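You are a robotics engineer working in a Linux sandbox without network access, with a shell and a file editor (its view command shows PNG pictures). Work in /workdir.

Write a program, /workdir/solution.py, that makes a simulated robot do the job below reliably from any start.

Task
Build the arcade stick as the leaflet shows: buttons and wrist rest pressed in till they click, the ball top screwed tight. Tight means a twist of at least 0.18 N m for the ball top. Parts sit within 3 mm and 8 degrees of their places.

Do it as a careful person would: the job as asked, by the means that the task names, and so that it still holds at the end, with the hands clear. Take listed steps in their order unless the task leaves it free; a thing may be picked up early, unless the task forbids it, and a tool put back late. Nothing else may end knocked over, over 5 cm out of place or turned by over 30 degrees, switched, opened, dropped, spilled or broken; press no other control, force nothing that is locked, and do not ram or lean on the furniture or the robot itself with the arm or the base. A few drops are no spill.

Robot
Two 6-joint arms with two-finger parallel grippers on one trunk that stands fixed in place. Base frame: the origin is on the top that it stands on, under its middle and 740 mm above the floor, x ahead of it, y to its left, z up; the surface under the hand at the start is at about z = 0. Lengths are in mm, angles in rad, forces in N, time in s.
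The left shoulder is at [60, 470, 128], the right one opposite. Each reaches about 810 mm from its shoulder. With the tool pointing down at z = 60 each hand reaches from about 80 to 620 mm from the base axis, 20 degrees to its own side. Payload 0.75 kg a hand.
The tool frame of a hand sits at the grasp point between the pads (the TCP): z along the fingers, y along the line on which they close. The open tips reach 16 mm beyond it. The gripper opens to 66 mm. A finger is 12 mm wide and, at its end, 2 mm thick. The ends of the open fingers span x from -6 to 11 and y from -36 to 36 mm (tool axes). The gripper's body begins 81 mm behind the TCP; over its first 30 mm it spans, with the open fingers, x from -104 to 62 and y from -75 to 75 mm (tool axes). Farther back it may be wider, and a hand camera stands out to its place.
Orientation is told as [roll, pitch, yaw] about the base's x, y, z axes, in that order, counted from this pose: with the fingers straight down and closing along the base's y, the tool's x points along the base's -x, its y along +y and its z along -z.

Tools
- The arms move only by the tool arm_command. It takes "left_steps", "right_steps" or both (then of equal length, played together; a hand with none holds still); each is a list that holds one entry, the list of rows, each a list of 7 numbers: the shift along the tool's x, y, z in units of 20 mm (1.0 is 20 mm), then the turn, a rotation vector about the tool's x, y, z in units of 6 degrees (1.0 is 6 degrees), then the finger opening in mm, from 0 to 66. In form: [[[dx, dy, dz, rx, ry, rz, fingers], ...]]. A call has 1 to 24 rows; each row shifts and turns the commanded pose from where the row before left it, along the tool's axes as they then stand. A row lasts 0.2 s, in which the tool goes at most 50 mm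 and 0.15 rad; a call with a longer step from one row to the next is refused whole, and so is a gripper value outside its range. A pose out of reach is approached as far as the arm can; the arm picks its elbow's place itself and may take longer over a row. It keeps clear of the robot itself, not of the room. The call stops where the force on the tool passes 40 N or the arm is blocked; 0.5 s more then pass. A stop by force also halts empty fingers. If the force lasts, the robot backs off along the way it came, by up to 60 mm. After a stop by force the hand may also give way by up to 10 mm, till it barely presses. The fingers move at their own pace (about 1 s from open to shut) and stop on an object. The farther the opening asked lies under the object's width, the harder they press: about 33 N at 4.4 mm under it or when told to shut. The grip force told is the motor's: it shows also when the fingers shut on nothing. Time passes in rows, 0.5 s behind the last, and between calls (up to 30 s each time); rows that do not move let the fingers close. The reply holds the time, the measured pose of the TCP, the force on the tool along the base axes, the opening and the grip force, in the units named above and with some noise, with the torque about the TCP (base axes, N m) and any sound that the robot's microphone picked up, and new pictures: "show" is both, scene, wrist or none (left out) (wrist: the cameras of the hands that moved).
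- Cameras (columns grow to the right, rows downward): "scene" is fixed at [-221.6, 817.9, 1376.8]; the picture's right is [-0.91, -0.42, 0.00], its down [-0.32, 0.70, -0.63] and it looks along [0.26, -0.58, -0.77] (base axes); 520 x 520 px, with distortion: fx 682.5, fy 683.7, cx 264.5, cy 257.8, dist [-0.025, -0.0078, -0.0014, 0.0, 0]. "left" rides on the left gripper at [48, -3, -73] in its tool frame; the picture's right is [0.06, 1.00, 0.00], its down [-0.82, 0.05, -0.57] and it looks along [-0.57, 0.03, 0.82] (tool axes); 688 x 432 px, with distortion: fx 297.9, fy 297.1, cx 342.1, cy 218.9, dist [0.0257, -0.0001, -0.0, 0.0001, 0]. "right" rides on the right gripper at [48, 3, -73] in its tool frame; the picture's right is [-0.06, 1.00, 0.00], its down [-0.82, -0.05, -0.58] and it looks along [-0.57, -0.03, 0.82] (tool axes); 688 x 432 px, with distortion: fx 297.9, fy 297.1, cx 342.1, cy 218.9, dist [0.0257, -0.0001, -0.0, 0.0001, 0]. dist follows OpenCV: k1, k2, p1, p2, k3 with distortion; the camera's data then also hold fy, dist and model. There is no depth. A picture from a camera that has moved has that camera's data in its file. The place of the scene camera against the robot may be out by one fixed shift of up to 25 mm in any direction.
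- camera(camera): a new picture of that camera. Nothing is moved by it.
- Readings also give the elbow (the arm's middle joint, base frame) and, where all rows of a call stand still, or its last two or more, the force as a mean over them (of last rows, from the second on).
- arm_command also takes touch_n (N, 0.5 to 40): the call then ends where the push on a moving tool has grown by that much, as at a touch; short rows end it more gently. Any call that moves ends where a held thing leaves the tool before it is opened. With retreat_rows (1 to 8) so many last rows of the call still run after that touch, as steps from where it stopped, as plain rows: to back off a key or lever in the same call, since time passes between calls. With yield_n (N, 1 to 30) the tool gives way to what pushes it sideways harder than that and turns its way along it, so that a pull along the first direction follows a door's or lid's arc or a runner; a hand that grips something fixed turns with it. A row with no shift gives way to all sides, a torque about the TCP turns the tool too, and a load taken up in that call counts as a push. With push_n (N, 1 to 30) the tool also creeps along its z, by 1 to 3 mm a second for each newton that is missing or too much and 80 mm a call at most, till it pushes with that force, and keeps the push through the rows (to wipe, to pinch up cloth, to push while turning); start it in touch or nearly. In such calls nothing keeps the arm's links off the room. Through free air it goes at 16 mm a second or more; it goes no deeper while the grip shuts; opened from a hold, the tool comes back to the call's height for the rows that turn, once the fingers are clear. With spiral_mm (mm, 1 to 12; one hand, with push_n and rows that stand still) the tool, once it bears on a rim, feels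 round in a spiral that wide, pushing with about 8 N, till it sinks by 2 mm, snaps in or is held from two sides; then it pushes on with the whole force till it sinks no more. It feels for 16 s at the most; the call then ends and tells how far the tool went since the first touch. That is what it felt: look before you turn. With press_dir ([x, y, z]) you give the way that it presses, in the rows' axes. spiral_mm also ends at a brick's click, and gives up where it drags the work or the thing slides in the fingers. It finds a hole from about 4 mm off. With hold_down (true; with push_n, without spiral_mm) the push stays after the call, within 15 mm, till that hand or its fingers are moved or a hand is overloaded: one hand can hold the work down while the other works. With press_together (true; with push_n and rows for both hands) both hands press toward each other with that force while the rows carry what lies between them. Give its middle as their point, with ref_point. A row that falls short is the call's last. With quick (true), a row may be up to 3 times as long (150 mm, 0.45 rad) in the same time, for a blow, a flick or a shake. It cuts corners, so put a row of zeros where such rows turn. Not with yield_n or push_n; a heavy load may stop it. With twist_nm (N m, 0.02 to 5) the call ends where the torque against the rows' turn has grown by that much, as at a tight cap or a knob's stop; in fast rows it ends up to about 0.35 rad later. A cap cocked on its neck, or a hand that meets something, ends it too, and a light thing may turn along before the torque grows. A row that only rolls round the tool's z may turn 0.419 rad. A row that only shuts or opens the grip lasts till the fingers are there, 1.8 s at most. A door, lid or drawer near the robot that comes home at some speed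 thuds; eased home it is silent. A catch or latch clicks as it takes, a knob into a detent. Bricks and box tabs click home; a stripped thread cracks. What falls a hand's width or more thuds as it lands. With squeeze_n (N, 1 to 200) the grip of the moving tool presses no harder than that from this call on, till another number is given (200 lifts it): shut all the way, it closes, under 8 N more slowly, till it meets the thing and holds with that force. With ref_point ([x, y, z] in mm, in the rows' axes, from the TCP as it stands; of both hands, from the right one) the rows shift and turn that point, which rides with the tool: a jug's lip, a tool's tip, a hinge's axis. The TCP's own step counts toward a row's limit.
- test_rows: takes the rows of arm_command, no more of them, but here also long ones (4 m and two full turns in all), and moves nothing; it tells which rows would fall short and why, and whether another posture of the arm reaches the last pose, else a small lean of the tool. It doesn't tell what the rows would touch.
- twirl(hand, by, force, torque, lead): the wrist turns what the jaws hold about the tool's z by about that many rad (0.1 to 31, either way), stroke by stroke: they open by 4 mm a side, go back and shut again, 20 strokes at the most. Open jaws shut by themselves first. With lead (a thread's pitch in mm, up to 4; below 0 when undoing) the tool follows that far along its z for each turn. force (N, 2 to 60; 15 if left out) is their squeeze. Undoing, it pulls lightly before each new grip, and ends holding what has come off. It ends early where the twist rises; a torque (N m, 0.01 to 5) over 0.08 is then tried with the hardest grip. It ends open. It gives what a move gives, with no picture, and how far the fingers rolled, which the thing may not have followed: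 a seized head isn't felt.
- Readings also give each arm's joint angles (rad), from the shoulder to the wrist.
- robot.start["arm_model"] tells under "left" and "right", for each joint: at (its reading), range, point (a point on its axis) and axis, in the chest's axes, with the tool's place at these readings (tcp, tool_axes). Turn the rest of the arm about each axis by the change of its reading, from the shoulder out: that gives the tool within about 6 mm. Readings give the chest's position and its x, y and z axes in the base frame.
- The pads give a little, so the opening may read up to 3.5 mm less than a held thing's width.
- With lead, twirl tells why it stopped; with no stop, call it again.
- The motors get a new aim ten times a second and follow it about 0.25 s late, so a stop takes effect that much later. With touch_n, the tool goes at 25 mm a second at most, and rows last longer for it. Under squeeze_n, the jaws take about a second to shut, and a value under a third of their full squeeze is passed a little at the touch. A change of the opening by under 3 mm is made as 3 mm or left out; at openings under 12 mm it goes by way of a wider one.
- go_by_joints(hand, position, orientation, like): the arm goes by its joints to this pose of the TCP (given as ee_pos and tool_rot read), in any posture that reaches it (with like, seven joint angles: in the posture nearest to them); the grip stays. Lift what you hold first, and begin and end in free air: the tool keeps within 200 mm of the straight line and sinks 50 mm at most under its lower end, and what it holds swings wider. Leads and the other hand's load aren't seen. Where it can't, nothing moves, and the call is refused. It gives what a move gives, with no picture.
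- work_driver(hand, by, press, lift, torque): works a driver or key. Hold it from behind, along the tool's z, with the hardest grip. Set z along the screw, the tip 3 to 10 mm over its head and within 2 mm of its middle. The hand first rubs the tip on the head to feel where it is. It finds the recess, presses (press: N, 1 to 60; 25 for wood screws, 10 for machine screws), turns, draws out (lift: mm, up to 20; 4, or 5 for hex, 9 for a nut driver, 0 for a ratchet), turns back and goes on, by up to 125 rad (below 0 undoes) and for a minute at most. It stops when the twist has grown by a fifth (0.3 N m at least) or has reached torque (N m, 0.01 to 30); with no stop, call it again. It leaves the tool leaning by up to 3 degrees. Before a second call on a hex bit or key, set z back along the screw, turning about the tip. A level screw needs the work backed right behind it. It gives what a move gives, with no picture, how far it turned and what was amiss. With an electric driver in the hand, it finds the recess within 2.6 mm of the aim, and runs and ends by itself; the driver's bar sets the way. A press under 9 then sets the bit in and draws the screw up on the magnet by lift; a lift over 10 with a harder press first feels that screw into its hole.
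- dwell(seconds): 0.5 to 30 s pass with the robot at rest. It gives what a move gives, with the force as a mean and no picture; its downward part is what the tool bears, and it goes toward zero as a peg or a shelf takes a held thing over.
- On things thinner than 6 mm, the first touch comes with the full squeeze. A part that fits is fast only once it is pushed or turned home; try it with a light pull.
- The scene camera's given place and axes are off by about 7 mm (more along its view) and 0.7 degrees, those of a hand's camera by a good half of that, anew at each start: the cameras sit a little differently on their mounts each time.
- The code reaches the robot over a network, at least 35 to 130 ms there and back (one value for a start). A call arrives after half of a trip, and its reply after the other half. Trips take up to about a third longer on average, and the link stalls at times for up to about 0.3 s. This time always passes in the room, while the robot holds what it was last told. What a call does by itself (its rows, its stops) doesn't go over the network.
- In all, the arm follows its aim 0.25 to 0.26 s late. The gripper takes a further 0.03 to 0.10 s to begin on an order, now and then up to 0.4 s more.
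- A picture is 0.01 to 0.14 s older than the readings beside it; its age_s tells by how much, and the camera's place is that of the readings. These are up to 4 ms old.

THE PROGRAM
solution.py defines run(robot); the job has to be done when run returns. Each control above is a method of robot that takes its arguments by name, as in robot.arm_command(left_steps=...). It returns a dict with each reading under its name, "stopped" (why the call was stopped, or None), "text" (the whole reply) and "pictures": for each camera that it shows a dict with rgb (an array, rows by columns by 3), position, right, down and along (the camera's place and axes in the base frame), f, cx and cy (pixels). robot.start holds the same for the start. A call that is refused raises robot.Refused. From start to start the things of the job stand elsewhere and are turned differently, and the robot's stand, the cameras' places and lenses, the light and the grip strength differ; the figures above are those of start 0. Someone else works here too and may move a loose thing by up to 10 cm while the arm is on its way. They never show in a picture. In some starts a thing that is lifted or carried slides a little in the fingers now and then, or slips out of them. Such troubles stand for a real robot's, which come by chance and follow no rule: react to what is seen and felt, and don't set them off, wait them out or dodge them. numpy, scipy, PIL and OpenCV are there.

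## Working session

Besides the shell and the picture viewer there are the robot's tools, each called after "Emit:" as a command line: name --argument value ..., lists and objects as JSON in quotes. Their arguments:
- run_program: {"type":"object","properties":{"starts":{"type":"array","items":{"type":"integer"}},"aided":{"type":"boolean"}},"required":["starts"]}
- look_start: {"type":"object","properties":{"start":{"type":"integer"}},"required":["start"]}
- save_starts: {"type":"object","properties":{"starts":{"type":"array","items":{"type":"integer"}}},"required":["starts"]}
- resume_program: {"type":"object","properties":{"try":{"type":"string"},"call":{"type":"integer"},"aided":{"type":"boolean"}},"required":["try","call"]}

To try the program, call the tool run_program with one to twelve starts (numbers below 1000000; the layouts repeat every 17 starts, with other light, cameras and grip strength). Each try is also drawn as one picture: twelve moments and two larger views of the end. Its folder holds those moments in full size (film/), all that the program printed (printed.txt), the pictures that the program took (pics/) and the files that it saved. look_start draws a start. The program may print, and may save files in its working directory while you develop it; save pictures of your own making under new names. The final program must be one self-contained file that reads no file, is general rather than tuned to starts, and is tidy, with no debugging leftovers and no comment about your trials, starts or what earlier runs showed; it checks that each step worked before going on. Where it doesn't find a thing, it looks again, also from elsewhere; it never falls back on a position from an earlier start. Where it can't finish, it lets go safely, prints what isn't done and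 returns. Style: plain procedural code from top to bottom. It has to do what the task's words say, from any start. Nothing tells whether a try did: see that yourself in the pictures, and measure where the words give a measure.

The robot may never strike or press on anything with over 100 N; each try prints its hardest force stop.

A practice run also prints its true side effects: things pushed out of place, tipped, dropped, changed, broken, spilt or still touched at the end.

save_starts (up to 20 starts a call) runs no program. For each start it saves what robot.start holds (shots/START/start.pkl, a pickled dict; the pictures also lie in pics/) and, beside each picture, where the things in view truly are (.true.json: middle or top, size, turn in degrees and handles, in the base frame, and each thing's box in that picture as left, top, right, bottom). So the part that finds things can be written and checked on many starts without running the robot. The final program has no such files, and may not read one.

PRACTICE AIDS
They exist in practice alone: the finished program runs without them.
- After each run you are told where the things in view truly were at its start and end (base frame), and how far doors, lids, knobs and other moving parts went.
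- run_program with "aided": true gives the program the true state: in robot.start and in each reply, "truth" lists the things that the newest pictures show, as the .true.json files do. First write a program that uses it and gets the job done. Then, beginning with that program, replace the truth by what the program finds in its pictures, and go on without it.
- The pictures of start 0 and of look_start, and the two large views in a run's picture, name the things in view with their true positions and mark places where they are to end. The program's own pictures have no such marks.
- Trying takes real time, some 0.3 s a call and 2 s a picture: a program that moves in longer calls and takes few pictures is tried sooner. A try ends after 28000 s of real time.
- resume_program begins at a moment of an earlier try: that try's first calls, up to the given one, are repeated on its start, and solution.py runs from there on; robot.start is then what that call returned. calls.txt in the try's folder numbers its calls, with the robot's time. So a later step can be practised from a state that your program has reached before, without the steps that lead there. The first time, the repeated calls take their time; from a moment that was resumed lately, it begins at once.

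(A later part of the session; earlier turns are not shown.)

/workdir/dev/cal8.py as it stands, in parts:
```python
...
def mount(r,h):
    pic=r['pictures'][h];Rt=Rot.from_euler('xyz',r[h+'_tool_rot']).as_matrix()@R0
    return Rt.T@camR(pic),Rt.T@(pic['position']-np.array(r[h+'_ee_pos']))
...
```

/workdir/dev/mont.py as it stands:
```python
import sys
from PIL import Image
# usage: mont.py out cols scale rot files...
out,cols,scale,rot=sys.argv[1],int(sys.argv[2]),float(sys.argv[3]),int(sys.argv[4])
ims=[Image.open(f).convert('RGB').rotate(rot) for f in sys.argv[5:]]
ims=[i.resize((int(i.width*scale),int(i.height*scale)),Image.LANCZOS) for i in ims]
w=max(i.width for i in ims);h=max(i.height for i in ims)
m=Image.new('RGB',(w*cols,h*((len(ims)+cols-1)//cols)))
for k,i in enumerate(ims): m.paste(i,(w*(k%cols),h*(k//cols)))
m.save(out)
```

View /tmp/m.png

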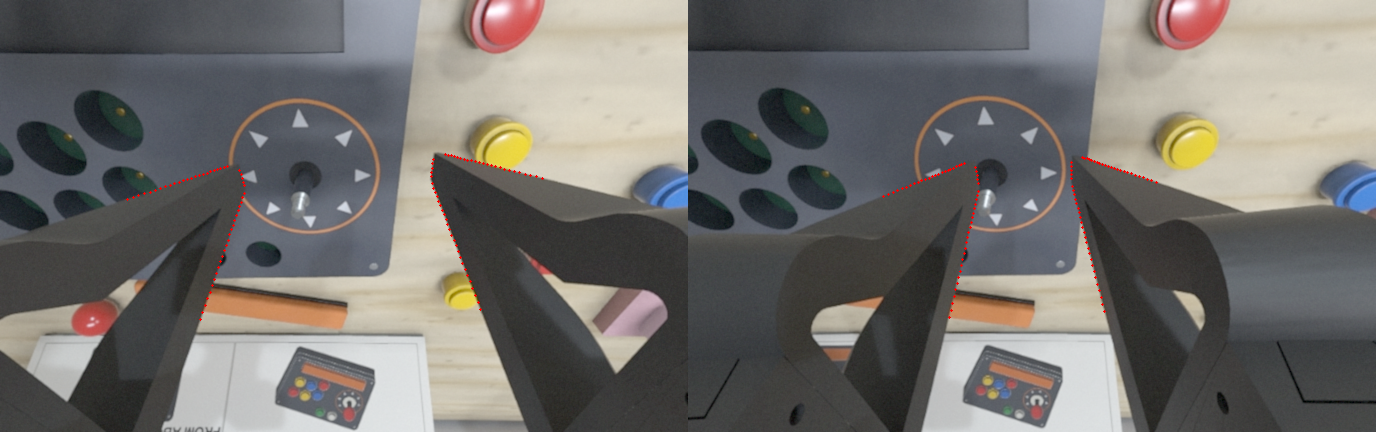

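```bash
mkdir -p /workdir/dev/src; cd /workdir
cat > dev/src/10_geometry.py <<'EOF'
"""Builds the arcade stick as its leaflet shows.

The arms' readings are degrees off, so both arms are first calibrated against the case with their
hand cameras. Each part is then found, taken, measured in the fingers, set in its place and checked.
Lengths are in mm and angles in rad. Poses are 4 x 4 matrices in the base frame unless named otherwise.
"""
import cv2
import numpy as np
from scipy.ndimage import map_coordinates
from scipy.optimize import least_squares
from scipy.spatial.transform import Rotation

UP = np.array([0.0, 0.0, 1.0])
TOOL_DOWN = np.diag([-1.0, 1.0, -1.0])


class Unfinished(Exception):
    """A step of the job that cannot be done."""


# ---------------------------------------------------------------- geometry

def turn(vector):
    return cv2.Rodrigues(np.asarray(vector, float))[0]


def turn_vector(matrix):
    return Rotation.from_matrix(matrix).as_rotvec()


def pose(position=(0, 0, 0), axes=np.eye(3)):
    result = np.eye(4)
    result[:3, :3], result[:3, 3] = axes, position
    return result


def inverse(frame):
    return pose(-frame[:3, :3].T @ frame[:3, 3], frame[:3, :3].T)


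def carry(frame, points):
    """Points given in a frame, told in its parent."""
    return np.asarray(points, float) @ frame[:3, :3].T + frame[:3, 3]


def shifted(frame, by):
    return pose(by) @ frame


def nudged(frame, change):
    """The frame shifted by change[:3] and turned about its origin by change[3:] degrees."""
    return pose(frame[:3, 3] + change[:3], turn(np.radians(change[3:])) @ frame[:3, :3])


def flat_pose(x, y, z, yaw):
    return pose((x, y, z), turn(UP * yaw))


def yaw_of(frame):
    return np.arctan2(frame[1, 0], frame[0, 0])


def tool_axes(yaw, pitch=0.0, roll=0.0):
    return Rotation.from_euler("xyz", [roll, pitch, yaw]).as_matrix() @ TOOL_DOWN


def unit(vectors):
    return vectors / (np.linalg.norm(vectors, axis=-1, keepdims=True) + 1e-12)


def square(columns):
    left, _, right = np.linalg.svd(np.column_stack(columns))
    return left @ right


def turn_onto(start, end):
    """The shortest turn that takes one direction to another."""
    axis = np.cross(start, end)
    if np.linalg.norm(axis) < 1e-9:
        axis = np.cross(start, np.eye(3)[np.argmin(np.abs(start))])
    return turn(unit(axis) * angle_between(start, end))


def angle_between(one, other):
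    return np.arccos(np.clip(unit(one) @ unit(other), -1, 1))


def wrapped(angle):
    return (angle + np.pi) % (2 * np.pi) - np.pi


def spokes(count):
    angles = np.arange(count) * 2 * np.pi / count
    return np.column_stack([np.cos(angles), np.sin(angles), np.zeros(count)])


EOF
cat > dev/src/20_arm.py <<'EOF'
# ---------------------------------------------------------------- arms

JOINTS = [0, 1, 3, 4, 5, 6]
WRIST = 200.0
REACH = 584.0
TRAVEL_HEIGHT = 150.0
OPEN = 66.0


def make_arm(robot, name):
    start = robot.start
    model, picture = start["arm_model"][name], start["pictures"][name]
    chest = np.array(start["chest position"], float)
    arm = {
        "robot": robot, "name": name, "grip": OPEN, "offsets": np.zeros(6), "gains": np.ones(3),
        "axes": unit(np.array(model["axis"], float)[JOINTS]),
        "points": np.array(model["point"], float)[JOINTS] + chest,
        "at": np.array(model["at"], float)[JOINTS],
        "range": np.array(model["range"], float)[JOINTS],
        "home": pose(model["tcp"] + chest, square(model["tool_axes"])),
        # How far the command leads each joint as it moves down (row 0) and up (row 1) its range.
        "lead": np.array([[-2, -20, -15, -3, -3, 0], [2, -3, -1, 2, 4, 5]]) / 1000,
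    }
    take_reading(arm, start)
    camera = pose(picture["position"], square([picture["right"], picture["down"], picture["along"]]))
    arm["given_mount"] = arm["mount"] = inverse(arm["read"]) @ camera
    arm["aim"] = arm["joints"] + arm["lead"].mean(axis=0)
    return arm


def forward(arm, joints):
    """The tool's pose at these joint angles, and its Jacobian."""
    frame, axes, points = np.eye(4), np.empty((6, 3)), np.empty((6, 3))
    for i, (axis, point) in enumerate(zip(arm["axes"], arm["points"])):
        axes[i], points[i] = frame[:3, :3] @ axis, carry(frame, point)
        spin = turn(axis * (joints[i] - arm["at"][i]))
        frame = frame @ pose(point - spin @ point, spin)
    frame = frame @ arm["home"]
    return frame, np.vstack([np.cross(axes, frame[:3, 3] - points).T, axes.T])


def solve_joints(arm, goal, joints):
    joints = np.array(joints, float)
    for _ in range(25):
        frame, jacobian = forward(arm, joints)
        miss = np.r_[goal[:3, 3] - frame[:3, 3], turn_vector(goal[:3, :3] @ frame[:3, :3].T)]
        step = np.linalg.lstsq(jacobian, miss, rcond=None)[0]
        joints += step * min(1.0, 0.5 / (np.abs(step).max() + 1e-12))
        if np.abs(step).max() < 1e-5:
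            return joints
    return None


def posture(arm, goal):
    """The joint readings that put the tool truly at a pose, or None where it is out of reach."""
    reach = goal[:3, 3] - WRIST * goal[:3, 2] - arm["points"][1]
    if np.linalg.norm(reach) > REACH:
        return None
    side = arm["axes"][0][2]
    heading = np.arctan2(reach[1], reach[0])
    yaw = np.arctan2(-goal[0, 1], goal[1, 1])
    joints = solve_joints(arm, goal, [side * heading, 0.2, 1.5, 0.0, 1.4, side * wrapped(heading - yaw)])
    if joints is None:
        return None
    joints = wrapped(joints - arm["offsets"])
    inside = (joints > arm["range"][:, 0] + 0.15) & (joints < arm["range"][:, 1] - 0.15)
    return joints if inside.all() and joints[4] > 0.2 and abs(joints[3]) < 1.7 else None


def take_reading(arm, reply):
    name = arm["name"]
    roll, pitch, yaw = reply[name + "_tool_rot"]
    arm["read"] = pose(reply[name + "_ee_pos"], tool_axes(yaw, pitch, roll))
    rough = np.array(reply[name + "_joint angles"], float)[JOINTS]
    fine = solve_joints(arm, arm["read"], rough)
    arm["joints"] = fine if fine is not None and np.abs(fine - rough).max() < 0.02 else rough
    arm["width"] = reply[name + "_width"]
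    arm["force"] = np.array(reply.get(name + "_mean force", reply[name + "_wrist_force"]), float)
    arm["reply"] = reply


def tool_pose(arm):
    """Where the tool truly is."""
    return forward(arm, arm["joints"] + arm["offsets"])[0]


def rows_along(frames, grip):
    rows = []
    for before, after in zip(frames, frames[1:]):
        step = inverse(before) @ after
        rows.append([*step[:3, 3] / 20, *np.degrees(turn_vector(step[:3, :3])) / 6, grip])
    return [[float(value) for value in row] for row in rows]


def path_between(arm, start, end, stride):
    """Poses from one set of joint angles to another: straight for the tool, never round a joint's stop."""
    first, last = forward(arm, start)[0][:3, 3], forward(arm, end)[0][:3, 3]
    count = int(max(1, np.ceil(np.linalg.norm(last - first) / stride)))
    while True:
        frames = [pose(first + share * (last - first), forward(arm, start + share * (end - start))[0][:3, :3])
                  for share in np.linspace(0, 1, count + 1)]
        turns = [np.linalg.norm(turn_vector(a[:3, :3].T @ b[:3, :3])) for a, b in zip(frames, frames[1:])]
        if max(turns) < 0.14:
            return frames
        count = max(count + 1, int(count * max(turns) / 0.14))


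def send(arm, rows, **options):
    """Plays rows; tells whether they all ran."""
    for first in range(0, len(rows), 24):
        reply = arm["robot"].arm_command(**{arm["name"] + "_steps": [rows[first:first + 24]]}, **options)
        take_reading(arm, reply)
        if reply["stopped"] or "approached as far as" in reply["text"]:
            arm["aim"] = arm["joints"].copy()
            return False
    return True


def still_rows(arm, count):
    return [[0.0] * 6 + [float(arm["grip"])] for _ in range(count)]


def aim_for(arm, goal):
    """The joint command that brings each joint to rest at its goal against its friction."""
    gap, lead = goal - arm["joints"], arm["aim"] - arm["joints"]
    down, up = arm["lead"]
    near = np.abs(gap) < 0.012
    lead = np.where(gap > 0, np.where(near, np.maximum(lead, up), up), np.where(near, np.minimum(lead, down), down))
    return np.where(np.abs(gap) < 0.0008, arm["aim"], goal + lead)


def move(arm, goal, stride=40.0, **options):
    """Takes the tool straight to a true pose; tells whether nothing stopped it."""
    joints = posture(arm, goal)
    if joints is None:
        return False
    before, aim = arm["joints"], aim_for(arm, joints)
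    rows = rows_along(path_between(arm, arm["aim"], aim, stride), arm["grip"])
    arm["aim"] = aim
    if not send(arm, rows + still_rows(arm, 1), **options):
        return False
    for i, moved in enumerate(arm["joints"] - before):
        if 0.004 < abs(moved) < 0.2:
            way = int(moved > 0)
            arm["lead"][way, i] += 0.3 * np.clip(aim[i] - arm["joints"][i] - arm["lead"][way, i], -0.01, 0.01)
    return True


def renew_aim(arm):
    """Makes the commanded pose known again after a call that left it open. Only in free air."""
    aim = arm["joints"] + arm["lead"].mean(axis=0)
    frame = forward(arm, aim)[0]
    angles = Rotation.from_matrix(frame[:3, :3] @ TOOL_DOWN).as_euler("xyz")
    try:
        take_reading(arm, arm["robot"].go_by_joints(
            hand=arm["name"], position=frame[:3, 3].tolist(), orientation=angles.tolist(),
            like=np.insert(aim, 2, 0.0).tolist()))
    except arm["robot"].Refused:
        return
    arm["aim"] = aim


def set_grip(arm, opening, **options):
    arm["grip"] = float(np.clip(opening, 0, OPEN))
    send(arm, still_rows(arm, 3), **options)


EOF
cat > dev/src/30_camera.py <<'EOF'
# ---------------------------------------------------------------- pictures

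# Corners of one finger in the tool frame, y counted outward from the inner face of its tip.
TIP_FRONT, TIP_REAR, TIP_OUTER = (8.1, 0.0, 15.8), (-1.5, 0.0, 15.8), (8.1, 2.7, 15.8)
FINGER_FRONT, FINGER_REAR = (15.65, 17.0, -20.0), (-17.6, 4.4, -30.0)


def make_view(arm, picture):
    return {"arm": arm, "picture": picture, "joints": arm["joints"], "width": arm["width"],
            "tool": tool_pose(arm), "camera": tool_pose(arm) @ arm["mount"], "mount": arm["mount"]}


def look(arm):
    reply = arm["robot"].camera(camera=arm["name"])
    return make_view(arm, reply["pictures"][arm["name"]])


def project(view, points, camera=None):
    picture = view["picture"]
    camera = view["camera"] if camera is None else camera
    local = (np.reshape(points, (-1, 3)) - camera[:3, 3]) @ camera[:3, :3]
    x, y = (local[:, :2] / np.maximum(local[:, 2:], 1e-3)).T
    k1, k2, p1, p2 = picture["dist"][:4]
    r2 = np.minimum(x * x + y * y, 4.0)
    scale = 1 + k1 * r2 + k2 * r2 * r2
    pixels = np.column_stack([(x * scale + 2 * p1 * x * y + p2 * r2) * picture["f"] + picture["cx"],
                              (y * scale + 2 * p2 * x * y + p1 * r2) * picture["fy"] + picture["cy"]])
    pixels[local[:, 2] < 1] = -1e4
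    return np.clip(pixels, -1e4, 1e4)


def rays(view, pixels):
    picture = view["picture"]
    lens = np.array([[picture["f"], 0, picture["cx"]], [0, picture["fy"], picture["cy"]], [0, 0, 1]])
    flat = cv2.undistortPoints(np.reshape(pixels, (-1, 1, 2)).astype(float), lens, np.array(picture["dist"], float))
    return unit(np.column_stack([flat[:, 0], np.ones(len(flat))])) @ view["camera"][:3, :3].T


def at_height(view, pixels, height):
    """Where the rays through these pixels meet a level plane."""
    ways, eye = rays(view, pixels), view["camera"][:3, 3]
    return eye + ways * ((height - eye[2]) / np.minimum(ways[:, 2], -0.02))[:, None]


def finger_edges(width):
    """Points on the fingers' outline in the tool frame, each edge's direction, and its side."""
    points, tangents = [], []
    for side in (1, -1):
        for start, end, count, sense in ((TIP_OUTER, FINGER_FRONT, 14, 1), (TIP_REAR, FINGER_REAR, 14, -1),
                                         (TIP_FRONT, TIP_REAR, 4, -1)):
            start, end = (np.add(corner, (0, width / 2, 0)) * (1, side, 1) for corner in (start, end))
            points.append(start + np.linspace(0.15, 0.85, count)[:, None] * (end - start))
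            tangents.append(np.tile(unit(end - start) * sense * side, (count, 1)))
    return np.vstack(points), np.vstack(tangents)


def clear_of_fingers(view, margin=3):
    """Mask of the pixels that the fingers do not cover."""
    mask = np.ones(view["picture"]["rgb"].shape[:2], np.uint8)
    front, rear = np.subtract(FINGER_FRONT, TIP_OUTER), np.subtract(FINGER_REAR, TIP_REAR)
    blade = [TIP_FRONT, TIP_REAR, TIP_REAR + 2.0 * rear, (10, 60, -66), TIP_OUTER + 2.2 * front, TIP_OUTER]
    knuckle = [(26 + 9.5 * x, y, -59 + 10.5 * z) for x, z, _ in spokes(12) for y in (5, 27)]
    for side in (1, -1):
        for corners in (blade, knuckle):
            points = (np.array(corners, float) + (0, view["width"] / 2, 0)) * (1, side, 1)
            pixels = project(view, points, view["mount"])
            hull = cv2.convexHull(np.round(pixels[pixels[:, 0] > -1e4]).astype(np.int32))
            cv2.fillConvexPoly(mask, hull, 0)
    return cv2.erode(mask, np.ones((2 * margin + 1,) * 2, np.uint8)) > 0


def inside(mask, pixels, border=2):
    columns, rows = np.round(pixels).astype(int).T
    within = (columns >= border) & (rows >= border) & (columns < mask.shape[1] - border) & (rows < mask.shape[0] - border)
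    return within & mask[np.where(within, rows, 0), np.where(within, columns, 0)]


def colours(view):
    """The picture, lightly smoothed, with the camera's colour cast taken out."""
    return cv2.GaussianBlur(view["picture"]["rgb"].astype(np.float32), (0, 0), 0.7) * view["arm"]["gains"].astype(np.float32)


def sample(image, pixels):
    return map_coordinates(image, [pixels[..., 1], pixels[..., 0]], order=1, mode="nearest")


def edge_normals(view, points, tangents, camera=None):
    """Pixels of edge points and the unit normals there, to the left of each tangent in the picture."""
    pixels = project(view, points, camera)
    along = unit(project(view, points + 0.3 * tangents, camera) - pixels)
    return pixels, np.column_stack([along[:, 1], -along[:, 0]])


def rises(image, pixels, normals, offsets):
    """How steeply an image rises along each normal at each of the offsets."""
    spots = pixels[:, None] + normals[:, None] * np.broadcast_to(offsets, (len(pixels), np.shape(offsets)[-1]))[..., None]
    return sample(image, spots + 0.8 * normals[:, None]) - sample(image, spots - 0.8 * normals[:, None])


def peaks(strength, offsets):
    """For each row of strengths the offset of its best peak, near peaks preferred, and its height."""
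    rows, last = np.arange(len(strength)), len(offsets) - 2
    best = np.argmax(strength * np.exp(-0.8 * (offsets / offsets[-1]) ** 2), axis=1)
    for _ in range(3):
        best = np.clip(best, 1, last)
        best += np.argmax([strength[rows, best + step] for step in (-1, 0, 1)], axis=0) - 1
    real = (best >= 1) & (best <= last)
    best = np.clip(best, 1, last)
    before, top, after = (strength[rows, best + step] for step in (-1, 0, 1))
    shift = np.clip(0.5 * (before - after) / np.minimum(before - 2 * top + after, -1e-9), -1, 1)
    return offsets[best] + shift * (offsets[1] - offsets[0]), np.where(real, top, 0.0)


def misses(view, edges, camera=None, frame=None):
    """Distances in pixels from model points to the picture's edges that were matched to them."""
    points, found, normals = edges
    points = points if frame is None else carry(frame, points)
    return ((project(view, points, camera) - found) * normals).sum(axis=1)


def robust_fit(errors, priors, start, scale):
    """Least squares that outliers among the errors do not sway."""
    values = np.array(start, float)
    for _ in range(4):
        error = errors(values)
        weights = np.r_[1 / np.sqrt(1 + (error / scale) ** 2), np.ones(len(priors(values)))]
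        now = np.r_[error, priors(values)]
        slopes = np.column_stack([(np.r_[errors(values + step), priors(values + step)] - now) / 0.01
                                  for step in 0.01 * np.eye(len(values))])
        values -= np.linalg.lstsq(slopes * weights[:, None], now * weights, rcond=None)[0]
    return values


def level_map(view, image, height, corner, shape, cell_size):
    """An image laid out on a level plane, rows along y and columns along x, and where it is known."""
    ys, xs = np.mgrid[:shape[0], :shape[1]] * cell_size
    pixels = project(view, np.stack([xs + corner[0], ys + corner[1], np.full(shape, height)], axis=-1))
    known = inside(clear_of_fingers(view, 6), pixels).reshape(shape)
    pixels = pixels.reshape(*shape, 2).astype(np.float32)
    return cv2.remap(image, pixels[..., 0], pixels[..., 1], cv2.INTER_LINEAR), known


EOF
cat > dev/src/40_case.py <<'EOF'
# ---------------------------------------------------------------- the case

# The case's frame lies in the middle of its top, x along its length with the lever on the left.
CASE_TOP = 48.0
CASE_HALF = np.array([130.0, 90.0])
LEVER = np.array([-78.0, 8.0, 0.0])
RECESS = np.array([0.0, -66.0, 0.0])
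# The leaflet's buttons in its order: colour, place and radius of the hole.
BUTTONS = [("white", (-45, 67), 12), ("green", (-8, 67), 12),
           ("blue", (20, 16), 15), ("yellow", (54, 30), 15), ("red", (91, 30), 15),
           ("red", (14, -22), 15), ("blue", (49, -8), 15), ("yellow", (86, -8), 15)]


def case_edges():
    """Edges on the case's top: points, directions to their brighter side, and what they belong to."""
    points, normals, names = [], [], []

    def circle(name, centre, radius, count, sense):
        points.append(np.r_[centre[:2], 0] + radius * spokes(count))
        normals.append(sense * spokes(count))
        names.extend([name] * count)

    def outline(name, corners, spacing, sense, trim):
        for start, end in zip(corners, np.roll(corners, -1, axis=0)):
            count = max(2, int(np.linalg.norm(end - start) / spacing))
            points.append(start + np.linspace(trim, 1 - trim, count)[:, None] * (end - start))
            normals.append(np.tile(sense * np.cross(unit(end - start), UP), (count, 1)))
            names.extend([name] * count)

    corners = np.array([(-1, -1, 0), (1, -1, 0), (1, 1, 0), (-1, 1, 0)], float)
    for index, (_, place, radius) in enumerate(BUTTONS):
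        circle(f"hole {index}", place, radius - 0.22, 24, 1)
    circle("ring", LEVER, 38.8, 48, 1)
    circle("ring", LEVER, 40.9, 48, -1)
    for way in spokes(8):
        across = 4 * np.cross(UP, way)
        outline("mark", LEVER + np.array([27.4 * way - across, 36.4 * way, 27.4 * way + across]), 9, -1, 0.35)
    for corner in corners:
        circle("mark", corner * (119.2, 79.2, 0), 2.95, 6, -1)
    outline("recess", RECESS + corners * (99.9, 14.95, 0), 6, 1, 0.06)
    outline("rim", corners * np.r_[CASE_HALF, 0], 8, 1, 0.09)
    return np.vstack(points), np.vstack(normals), np.array(names)


def fit_case(view, case, searches, filled=(), hidden=None):
    """Fits the case's edges from a guess of its pose; gives the pose, the matched edges and their share."""
    image = colours(view)
    shade, orange = np.sqrt(image.mean(axis=2)) / 4, (image[..., 0] - image[..., 2]) / 80
    clear = clear_of_fingers(view) if hidden is None else clear_of_fingers(view) & ~hidden
    points, bright, names = case_edges()
    eye = carry(inverse(case), view["camera"][:3, 3])
    usable = ~np.isin(names, filled) & ~((names == "rim") & (((eye - points) * bright).sum(axis=1) > 0))
    points, bright, names = points[usable], bright[usable], names[usable]
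    pivot = pose(carry(inverse(case), view["tool"][:3, 3]) * (1, 1, 0))
    guess, change = case @ pivot, np.zeros(6)

    def placed(values):
        return nudged(guess, values) @ inverse(pivot)

    for search in searches:
        case = placed(change)
        pixels, normals = edge_normals(view, carry(case, points), np.cross(bright, UP) @ case[:3, :3].T)
        offsets = np.arange(-search, search + 0.1, 0.5)
        strength = np.where((names == "ring")[:, None], rises(orange, pixels, normals, offsets),
                            rises(shade, pixels, normals, offsets))
        offset, height = peaks(strength, offsets)
        shown = inside(clear, pixels)
        good = shown & (height > 0.05)
        edges = (points[good], (pixels + normals * offset[:, None])[good], normals[good])
        change = robust_fit(lambda values: misses(view, edges, frame=placed(values)),
                            lambda values: values * (0.1 if search > 4 else 0.3), change, max(search / 6, 0.35))
    close = np.abs(misses(view, edges, frame=placed(change))) < 0.8
    return placed(change), tuple(part[close] for part in edges), close.sum() / max(shown.sum(), 1)


def guess_case(views):
    """A rough pose of the case: a dark slab with an orange ring, sought in the views laid out level."""
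    size, corner, shape = 3.0, np.array([-150.0, -650.0]), (330, 290)
    dark, ring = np.zeros((2, *shape), np.float32)
    for view in views:
        image, known = level_map(view, colours(view), CASE_TOP, corner, shape, size)
        red, green, blue = image.transpose(2, 0, 1) + 4
        dark += known * np.where(blue > 0.88 * red, np.where(green < 170, 1.0, 0.0), -1.0)
        thin = cv2.morphologyEx((red - green) / (red + green), cv2.MORPH_TOPHAT, np.ones((4, 4), np.uint8))
        ring += known * np.clip(thin - 0.04, 0, 0.1) * 10
    ys, xs = (np.mgrid[:131, :131] - 65) * size
    best = (-np.inf, None)
    for yaw in np.radians(np.arange(0, 360, 4)):
        along, across = xs * np.cos(yaw) + ys * np.sin(yaw), ys * np.cos(yaw) - xs * np.sin(yaw)
        beyond = np.maximum(np.abs(along) - CASE_HALF[0], np.abs(across) - CASE_HALF[1])
        slab = np.where(beyond < 0, 1.0, np.where(beyond < 25, -1.0, 0.0))
        circle = 6 * np.exp(-0.5 * ((np.hypot(along - LEVER[0], across - LEVER[1]) - 40) / 12) ** 2)
        score = (cv2.matchTemplate(dark, slab.astype(np.float32), cv2.TM_CCORR)
                 + cv2.matchTemplate(ring, circle.astype(np.float32), cv2.TM_CCORR))
        _, top, _, spot = cv2.minMaxLoc(score)
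        if top > best[0]:
            best = (top, flat_pose(*(corner + (np.array(spot) + 65) * size), CASE_TOP, yaw))
    return best[1]


def seek_case(view, case, filled=()):
    """Fits the case where its guessed pose or the camera's may be far out; None if it is not seen."""
    tool = pose(view["tool"][:3, 3])
    tries = [np.zeros(6)] + [sign * step for step in np.diag([14, 14, 0, 4, 4, 6])[[0, 1, 3, 4, 5]] for sign in (1, -1)]
    for change in tries:
        fit = fit_case(view, nudged(tool, change) @ inverse(tool) @ case, (24, 18, 12, 8, 5, 3, 2, 2), filled)
        if fit[2] > 0.6 and len(fit[1][0]) > 130:
            return fit
    return None


def find_finger_edges(view, search):
    points, tangents = finger_edges(view["width"])
    pixels, normals = edge_normals(view, points, tangents, view["mount"])
    offsets = np.arange(-search, search + 0.1, 0.5)
    offset, height = peaks(rises(np.sqrt(colours(view).mean(axis=2)) / 4, pixels, normals, offsets), offsets)
    good = (height > 0.3) & inside(np.ones(view["picture"]["rgb"].shape[:2], bool), pixels)
    return points[good], (pixels + normals * offset[:, None])[good], normals[good]


def renew_views(views):
    for view in views:
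        view["mount"] = view["arm"]["mount"]
        view["tool"] = forward(view["arm"], view["joints"] + view["arm"]["offsets"])[0]
        view["camera"] = view["tool"] @ view["mount"]


def calibrate_mount(arm, views):
    """Finds where the camera sits on the hand from the fingers' outline."""
    shift = np.zeros(3)
    for search in (36, 24, 14, 8, 4, 2):
        for view in views:
            view["fingers"] = find_finger_edges(view, search)
        shift = robust_fit(lambda by: np.concatenate([misses(view, view["fingers"], shifted(arm["given_mount"], by))
                                                      for view in views]),
                           lambda by: by / 2, shift, max(search / 5, 0.4))
        arm["mount"] = shifted(arm["given_mount"], shift)
        renew_views(views)


def calibrate(arms, views, case):
    """Finds the joints' offsets, the cameras' mounts and the case's pose that explain all matched edges."""
    def unpack(values):
        mounts = {arm["name"]: (np.radians(part[:6]), nudged(arm["given_mount"], part[6:]))
                  for arm, part in zip(arms, values[3:].reshape(-1, 12))}
        return flat_pose(values[0], values[1], CASE_TOP, np.radians(values[2])), mounts

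    def errors(values):
        frame, mounts = unpack(values)
        result = [values[3:] / np.tile([3, 1.5, 1.5, 3, 3, 3, 4, 4, 4, 0.3, 0.3, 0.3], len(arms))]
        for view in views:
            offsets, mount = mounts[view["arm"]["name"]]
            result.append(misses(view, view["fingers"], mount) / 2)
            if "edges" in view:
                camera = forward(view["arm"], view["joints"] + offsets)[0] @ mount
                result.append(misses(view, view["edges"], camera, frame) / 2.5)
        return np.concatenate(result)

    start = [case[0, 3], case[1, 3], np.degrees(yaw_of(case))]
    for arm in arms:
        start += [*np.degrees(arm["offsets"]), *(arm["mount"] - arm["given_mount"])[:3, 3], 0, 0, 0]
    case, mounts = unpack(least_squares(errors, start, loss="soft_l1", f_scale=0.5, max_nfev=30).x)
    for arm in arms:
        arm["offsets"], arm["mount"] = mounts[arm["name"]]
    renew_views(views)
    return case


EOF
cat > dev/build.sh <<'EOF'
#!/bin/bash
cd /workdir; cat dev/src/*.py "$@" > solution.py; python3 -m py_compile solution.py && rm -rf __pycache__
EOF
chmod +x dev/build.sh
cat > dev/h_survey.py <<'EOF'
import pickle
def run(robot):
    right,left=make_arm(robot,'right'),make_arm(robot,'left')
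    out=[]
    def shoot(arm,x,y,z,yaw,pitch,roll):
        ok=move(arm,pose((x,y,z),tool_axes(yaw,pitch,roll)))
        v=look(arm); out.append((arm['name'],arm['reply'],v['picture'],ok)); 
        if not ok: print('failed',arm['name'],x,y,z,arm['reply']['stopped'])
    print(robot.camera(camera='right').keys())
    for a in (right,left):
        renew_aim(a)
    move(left,pose((300,380,260),tool_axes(-0.3)))
    for p in [(330,-400,260,-0.5,0.1,0),(390,-270,250,0,0.1,0),(270,-230,270,0,0.3,0),(160,-250,270,0.2,0.3,0),(170,-90,210,-0.7,0.1,0),(340,-140,210,0.5,0.15,0),(330,-230,200,1.5,0.3,0),(230,-220,190,0.6,0,0.2)]: shoot(right,*p)
    move(right,pose((270,-440,260),tool_axes(0)))
    for p in [(410,150,220,-0.2,0,0),(290,110,250,0,0.25,0),(170,110,260,-0.2,0.25,0),(190,10,190,-1.0,0,0),(320,40,190,-1.6,0,0),(250,-10,170,-0.6,0,-0.15)]: shoot(left,*p)
    for o in out: o[1].pop('pictures',None)
    pickle.dump((robot.start,out),open('log.pkl','wb'))
EOF
dev/build.sh dev/h_survey.py
```

```text
(no output)
```

Emit:
run_program --starts '[0]' --aided true

```text
start 0: the program ran to its end; ended at 36 s after 33 calls; force stops 0; side effects: none; picture: runs/009_start0/film.png
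truly, at the start (base frame, mm): arcade stick case middle [154.0, -208.0, 44.0], turned -175.0 degrees; lever sleeve middle [217.0, -345.0, 13.0], turned -124.0 degrees; dust disc middle [227.0, -411.0, 28.0], turned -95.0 degrees; arcade button middle [237.0, 27.0, 12.0], turned -152.0 degrees; arcade button middle [96.0, 42.0, 12.0], turned 152.0 degrees; arcade button middle [99.0, -18.0, 12.0], turned 147.0 degrees; arcade button middle [232.0, -61.0, 12.0], turned 74.0 degrees; arcade button middle [471.0, 121.0, 12.0], turned 149.0 degrees; arcade button middle [419.0, 34.0, 12.0], turned 85.0 degrees; menu button middle [164.0, 101.0, 12.0], turned 168.0 degrees; menu button middle [321.0, 58.0, 12.0], turned 38.0 degrees; wrist rest middle [369.0, -233.0, 8.0], turned -88.0 degrees; ball top middle [341.0, -110.0, 16.0], turned 38.0 degrees; solid state drive middle [275.0, 182.0, 54.0], turned -90.0 degrees; solid state drive middle [275.0, 225.0, 54.0], turned -90.0 degrees; twin-fan graphics card middle [396.0, 267.0, 62.0], turned -90.0 degrees
truly, at the end (base frame, mm): arcade stick case middle [154.0, -208.0, 44.0], turned -175.0 degrees; lever sleeve middle [217.0, -345.0, 13.0], turned -124.0 degrees; dust disc middle [227.0, -411.0, 28.0], turned -95.0 degrees; arcade button middle [237.0, 27.0, 12.0], turned -152.0 degrees; arcade button middle [96.0, 42.0, 12.0], turned 152.0 degrees; arcade button middle [99.0, -18.0, 12.0], turned 147.0 degrees; arcade button middle [232.0, -61.0, 12.0], turned 74.0 degrees; arcade button middle [471.0, 121.0, 12.0], turned 149.0 degrees; arcade button middle [419.0, 34.0, 12.0], turned 85.0 degrees; menu button middle [164.0, 101.0, 12.0], turned 168.0 degrees; menu button middle [321.0, 58.0, 12.0], turned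 38.0 degrees; wrist rest middle [369.0, -233.0, 8.0], turned -88.0 degrees; ball top middle [341.0, -110.0, 16.0], turned 38.0 degrees; solid state drive middle [275.0, 182.0, 54.0], turned -90.0 degrees; solid state drive middle [275.0, 225.0, 54.0], turned -90.0 degrees; peg holder middle [227.0, -411.0, 17.0], turned -95.0 degrees
dict_keys(['stopped', 'text', 'taken', 'truth', 'pictures'])
```

```bash
cd /workdir
python3 dev/mont.py /tmp/m.png 3 0.66 180 $(ls runs/009_start0/pics/*.png | grep -v 000_ | tail -14)
```

```text
(no output)
```

View /tmp/m.png

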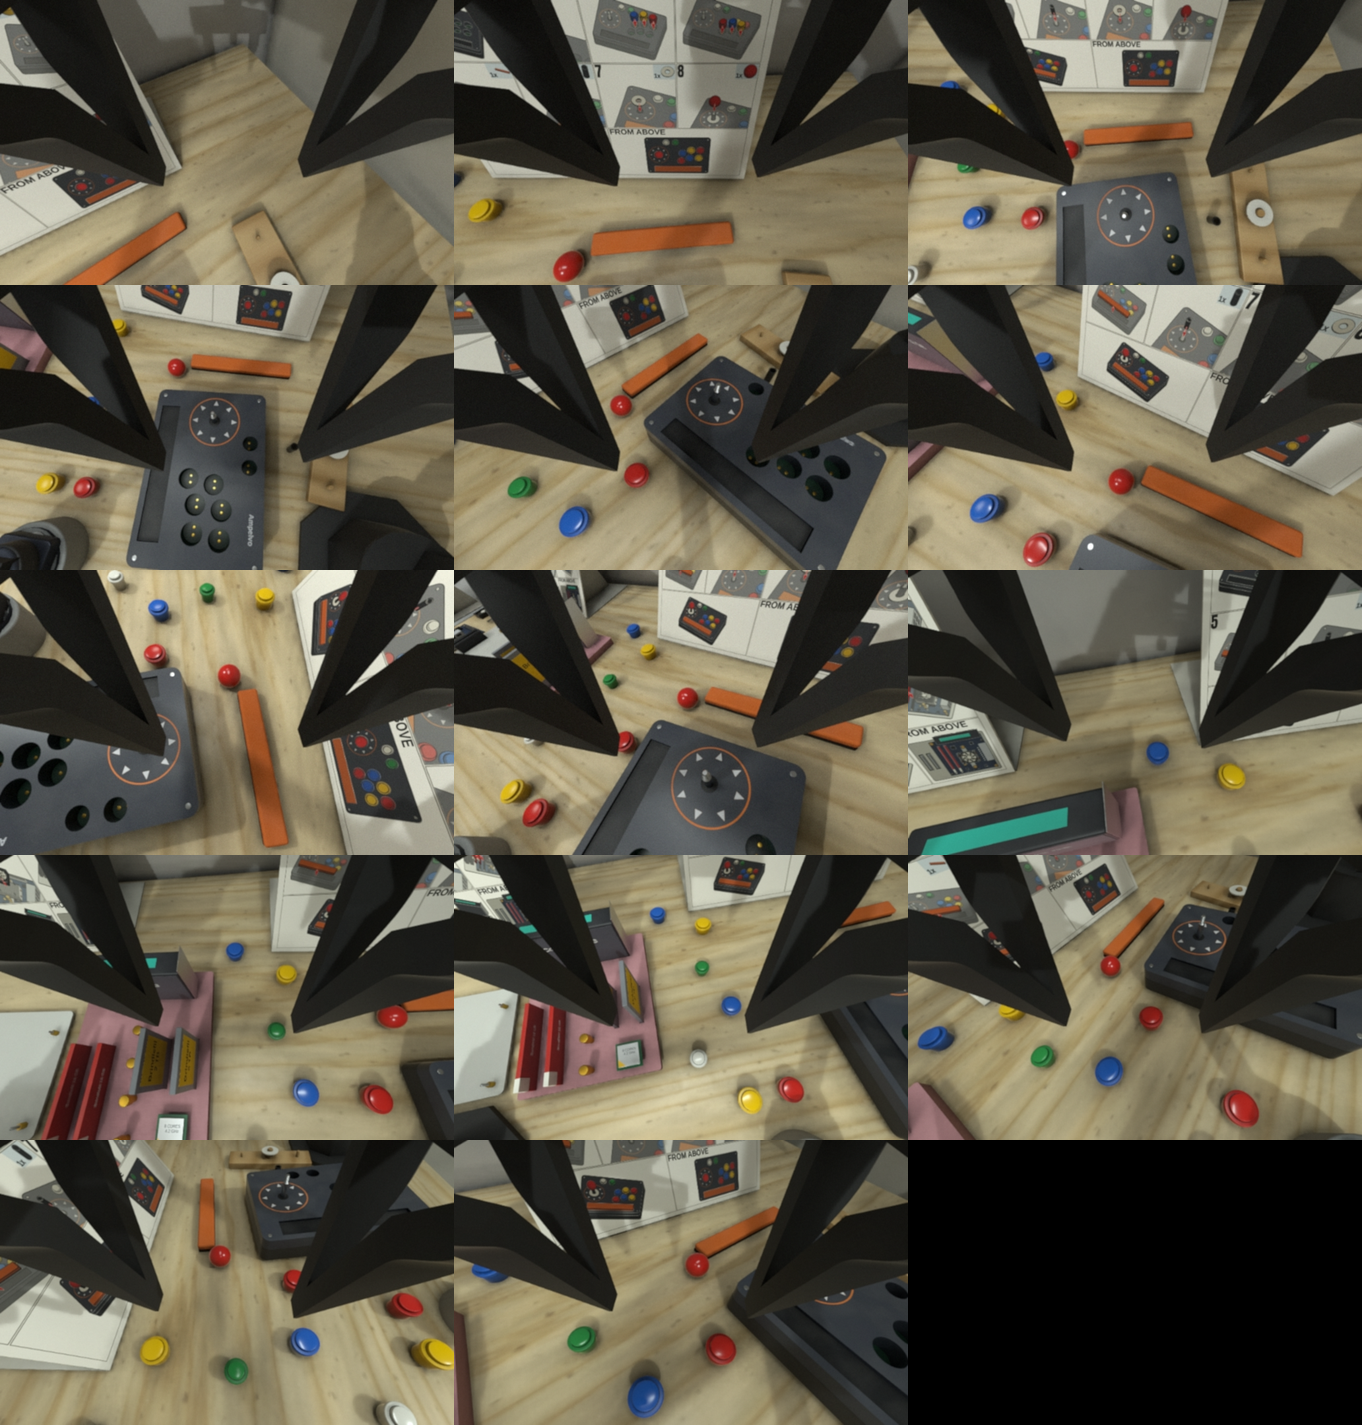

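```bash
cd /workdir; cat > dev/src/60_survey.py <<'EOF'
# ---------------------------------------------------------------- looking round

# Places of the tool (x, y, z, yaw, pitch) from which each camera surveys its part of the table.
LOOKOUTS = {
    "right": [(320, -400, 260, -0.2, 0.35), (350, -250, 250, 0.0, 0.25), (260, -220, 270, 0.0, 0.35),
              (170, -270, 270, 0.1, 0.45), (160, -110, 220, 0.7, 0.3), (330, -130, 210, 0.5, 0.15)],
    "left": [(400, 150, 220, -0.3, 0.1), (290, 110, 250, 0.0, 0.3), (170, 130, 260, -0.3, 0.35)],
}
# Ways of looking at the case (yaw, pitch, roll) that bring all joints into play.
CASE_LOOKS = {
    "right": [(-0.4, 0.1, 0.0), (0.5, 0.55, 0.0), (1.6, 0.1, 0.2), (0.7, -0.1, -0.2)],
    "left": [(-0.9, 0.0, 0.15), (-1.9, -0.1, 0.0), (-1.4, 0.2, -0.15), (-1.2, -0.3, 0.0)],
}
PARKING = {"right": (250, -470, 250), "left": (280, 400, 260)}


def park(arm):
    rise(arm)
    move(arm, pose(PARKING[arm["name"]], tool_axes(0.0)))


def rise(arm, height=TRAVEL_HEIGHT):
    """Lifts the tool, drawing it toward its shoulder where it could not otherwise get so high."""
    frame = tool_pose(arm)
    if frame[2, 3] > height - 15:
        return
    inward = unit((arm["points"][1] - frame[:3, 3]) * (1, 1, 0))
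    for back in range(0, 200, 10):
        goal = shifted(frame, UP * (height - frame[2, 3]) + back * inward)
        if posture(arm, goal) is not None:
            move(arm, goal, 25)
            return


def facing(arm, spot, axes, distance):
    """The tool's pose with these axes at which its camera looks at a spot from a distance."""
    return pose(spot - axes @ (arm["mount"][:3, 3] + distance * arm["mount"][:3, 2]), axes)


def sweep(arm):
    views = []
    rise(arm)
    for x, y, z, yaw, pitch in LOOKOUTS[arm["name"]]:
        if move(arm, pose((x, y, z), tool_axes(yaw, pitch))):
            views.append(look(arm))
    return views


def balance_colours(arm, views):
    """Takes the camera's colour cast from the wood of the table."""
    seen = []
    for view in views:
        image, known = level_map(view, view["picture"]["rgb"], 0.0, (80, -500), (65, 37), 10)
        seen.append(image[known].astype(float))
    seen = np.vstack(seen) + 1
    wood = seen[(seen[:, 0] > 1.1 * seen[:, 2]) & (seen[:, 1] > 0.72 * seen[:, 0]) & (seen[:, 1] > 60)]
    arm["gains"] = np.array([1.13, 1.0, 0.72]) / np.median(wood / wood[:, 1:2], axis=0)


def look_at_case(arm, case):
    views = []
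    for yaw, pitch, roll in CASE_LOOKS[arm["name"]]:
        for distance in range(200, 480, 20):
            goal = facing(arm, case[:3, 3] + 25 * np.array([np.cos(yaw), np.sin(yaw), 0]),
                          tool_axes(yaw, pitch, roll), distance)
            x, y, z = goal[:3, 3]
            if z > TRAVEL_HEIGHT - 15 and x < 400 and np.hypot(x, y) > 170 and posture(arm, goal) is not None:
                if move(arm, goal):
                    views.append(look(arm))
                break
    return views


def match_case(arms, views, case):
    """Matches the case's edges in the views, the surest first, calibrating as it goes."""
    for view in sorted(views, key=lambda view: np.linalg.norm(project(view, case[:3, 3]) - (344, 170))):
        if "edges" in view or not inside(np.ones((432, 688), bool), project(view, case[:3, 3]))[0]:
            continue
        fit = seek_case(view, case)
        if fit is not None:
            view["edges"] = fit[1]
            if not any("edges" in other for other in views if other is not view):
                case = flat_pose(fit[0][0, 3], fit[0][1, 3], CASE_TOP, yaw_of(fit[0]))
            case = calibrate(arms, views, case)
    return case


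def survey(right, left):
    """Looks the table over with both hands and calibrates them; gives the views and the case's pose."""
    views, case = [], None
    for arm in (right, left):
        renew_aim(arm)
    park(left)
    for arm in (right, left):
        own = sweep(arm)
        calibrate_mount(arm, own)
        balance_colours(arm, own)
        case = guess_case(own) if case is None else case
        own += look_at_case(arm, case)
        park(arm)
        calibrate_mount(arm, own)
        views += own
        case = match_case([right] if arm is right else [right, left], views, case)
        if sum("edges" in view for view in own) < 2:
            raise Unfinished("the case was not found")
    return views, case


EOF
cat > dev/h_survey.py <<'EOF'
import pickle,time
def strip(views,arms):
    A={a['name']:{k:v for k,v in a.items() if k not in('robot','reply')} for a in arms}
    return [dict(v,arm=A[v['arm']['name']]) for v in views]
def run(robot):
    right,left=make_arm(robot,'right'),make_arm(robot,'left')
    t=time.process_time()
    views,case=survey(right,left)
    np.set_printoptions(precision=1,suppress=True,linewidth=200)
    print('case',case[:2,3],round(np.degrees(yaw_of(case)),1),'cpu',round(time.process_time()-t),[(len(v['edges'][0]),round(float(np.sqrt(np.mean(misses(v,v['edges'],frame=case)**2))),1)) if 'edges' in v else 0 for v in views])
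    pickle.dump((strip(views,(right,left)),case,robot.start.get('truth')),open('log.pkl','wb'))
EOF
dev/build.sh dev/h_survey.py
```

```text
(no output)
```

Emit:
run_program --starts '[0,4]' --aided true

```text
start 0: the program crashed; ended at 38 s after 31 calls; force stops 0; side effects: none; picture: runs/010_start0/film.png
truly, at the start (base frame, mm): arcade stick case middle [154.0, -208.0, 44.0], turned -175.0 degrees; lever sleeve middle [217.0, -345.0, 13.0], turned -124.0 degrees; dust disc middle [227.0, -411.0, 28.0], turned -95.0 degrees; arcade button middle [237.0, 27.0, 12.0], turned -152.0 degrees; arcade button middle [96.0, 42.0, 12.0], turned 152.0 degrees; arcade button middle [99.0, -18.0, 12.0], turned 147.0 degrees; arcade button middle [232.0, -61.0, 12.0], turned 74.0 degrees; arcade button middle [471.0, 121.0, 12.0], turned 149.0 degrees; arcade button middle [419.0, 34.0, 12.0], turned 85.0 degrees; menu button middle [164.0, 101.0, 12.0], turned 168.0 degrees; menu button middle [321.0, 58.0, 12.0], turned 38.0 degrees; wrist rest middle [369.0, -233.0, 8.0], turned -88.0 degrees; ball top middle [341.0, -110.0, 16.0], turned 38.0 degrees; solid state drive middle [275.0, 182.0, 54.0], turned -90.0 degrees; solid state drive middle [275.0, 225.0, 54.0], turned -90.0 degrees; twin-fan graphics card middle [396.0, 267.0, 62.0], turned -90.0 degrees
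truly, at the end (base frame, mm): arcade stick case middle [154.0, -208.0, 44.0], turned -175.0 degrees; lever sleeve middle [217.0, -345.0, 13.0], turned -124.0 degrees; dust disc middle [227.0, -411.0, 28.0], turned -95.0 degrees; arcade button middle [237.0, 27.0, 12.0], turned -152.0 degrees; arcade button middle [96.0, 42.0, 12.0], turned 152.0 degrees; arcade button middle [99.0, -18.0, 12.0], turned 147.0 degrees; arcade button middle [232.0, -61.0, 12.0], turned 74.0 degrees; arcade button middle [471.0, 121.0, 12.0], turned 149.0 degrees; arcade button middle [419.0, 34.0, 12.0], turned 85.0 degrees; menu button middle [164.0, 101.0, 12.0], turned 168.0 degrees; menu button middle [321.0, 58.0, 12.0], turned 38.0 degrees; wrist rest middle [369.0, -233.0, 8.0], turned -88.0 degrees; ball top middle [341.0, -110.0, 16.0], turned 38.0 degrees; memory bar middle [235.0, 355.0, 31.0], turned -90.0 degrees; memory bar middle [235.0, 315.0, 31.0], turned -90.0 degrees; peg holder middle [227.0, -411.0, 17.0], turned -95.0 degrees
Traceback (most recent call last):
  File "solution.py", line 689, in run
    views,case=survey(right,left)
               ~~~~~~^^^^^^^^^^^^
  File "solution.py", line 678, in survey
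    raise Unfinished("the case was not found")
<run_path>.Unfinished: the case was not found

start 4: the program crashed; ended at 41 s after 33 calls; force stops 0; side effects: none; picture: runs/010_start4/film.png
truly, at the start (base frame, mm): arcade stick case middle [317.0, -266.0, 44.0], turned -92.0 degrees; lever sleeve middle [196.0, -401.0, 13.0], turned 48.0 degrees; dust disc middle [388.0, -479.0, 28.0], turned -72.0 degrees; arcade button middle [333.0, 55.0, 12.0], turned -52.0 degrees; arcade button middle [341.0, -94.0, 12.0], turned -123.0 degrees; arcade button middle [452.0, 60.0, 12.0], turned 76.0 degrees; arcade button middle [450.0, -37.0, 12.0], turned -78.0 degrees; arcade button middle [204.0, 5.0, 12.0], turned -142.0 degrees; arcade button middle [138.0, -319.0, 12.0], turned 33.0 degrees; menu button middle [21.0, -84.0, 12.0], turned 65.0 degrees; menu button middle [264.0, -10.0, 12.0], turned 109.0 degrees; wrist rest middle [471.0, -201.0, 8.0], turned -93.0 degrees; ball top middle [163.0, -250.0, 16.0], turned -135.0 degrees; open computer frame middle [320.0, 495.0, 17.0], turned -90.0 degrees; memory bar middle [285.0, 305.0, 31.0], turned -90.0 degrees; leaflet middle [639.0, 495.0, 133.0], turned -90.0 degrees
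truly, at the end (base frame, mm): arcade stick case middle [317.0, -266.0, 44.0], turned -92.0 degrees; lever sleeve middle [196.0, -401.0, 13.0], turned 48.0 degrees; dust disc middle [388.0, -479.0, 28.0], turned -72.0 degrees; arcade button middle [333.0, 55.0, 12.0], turned -52.0 degrees; arcade button middle [341.0, -94.0, 12.0], turned -123.0 degrees; arcade button middle [452.0, 60.0, 12.0], turned 76.0 degrees; arcade button middle [450.0, -37.0, 12.0], turned -78.0 degrees; arcade button middle [204.0, 5.0, 12.0], turned -142.0 degrees; arcade button middle [138.0, -319.0, 12.0], turned 33.0 degrees; menu button middle [21.0, -84.0, 12.0], turned 65.0 degrees; menu button middle [264.0, -10.0, 12.0], turned 109.0 degrees; wrist rest middle [471.0, -201.0, 8.0], turned -93.0 degrees; ball top middle [163.0, -250.0, 16.0], turned -135.0 degrees; memory bar middle [285.0, 305.0, 31.0], turned -90.0 degrees; memory bar middle [285.0, 265.0, 31.0], turned -90.0 degrees; peg holder middle [388.0, -479.0, 17.0], turned -72.0 degrees
Traceback (most recent call last):
  File "solution.py", line 689, in run
    views,case=survey(right,left)
               ~~~~~~^^^^^^^^^^^^
  File "solution.py", line 678, in survey
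    raise Unfinished("the case was not found")
<run_path>.Unfinished: the case was not found
```

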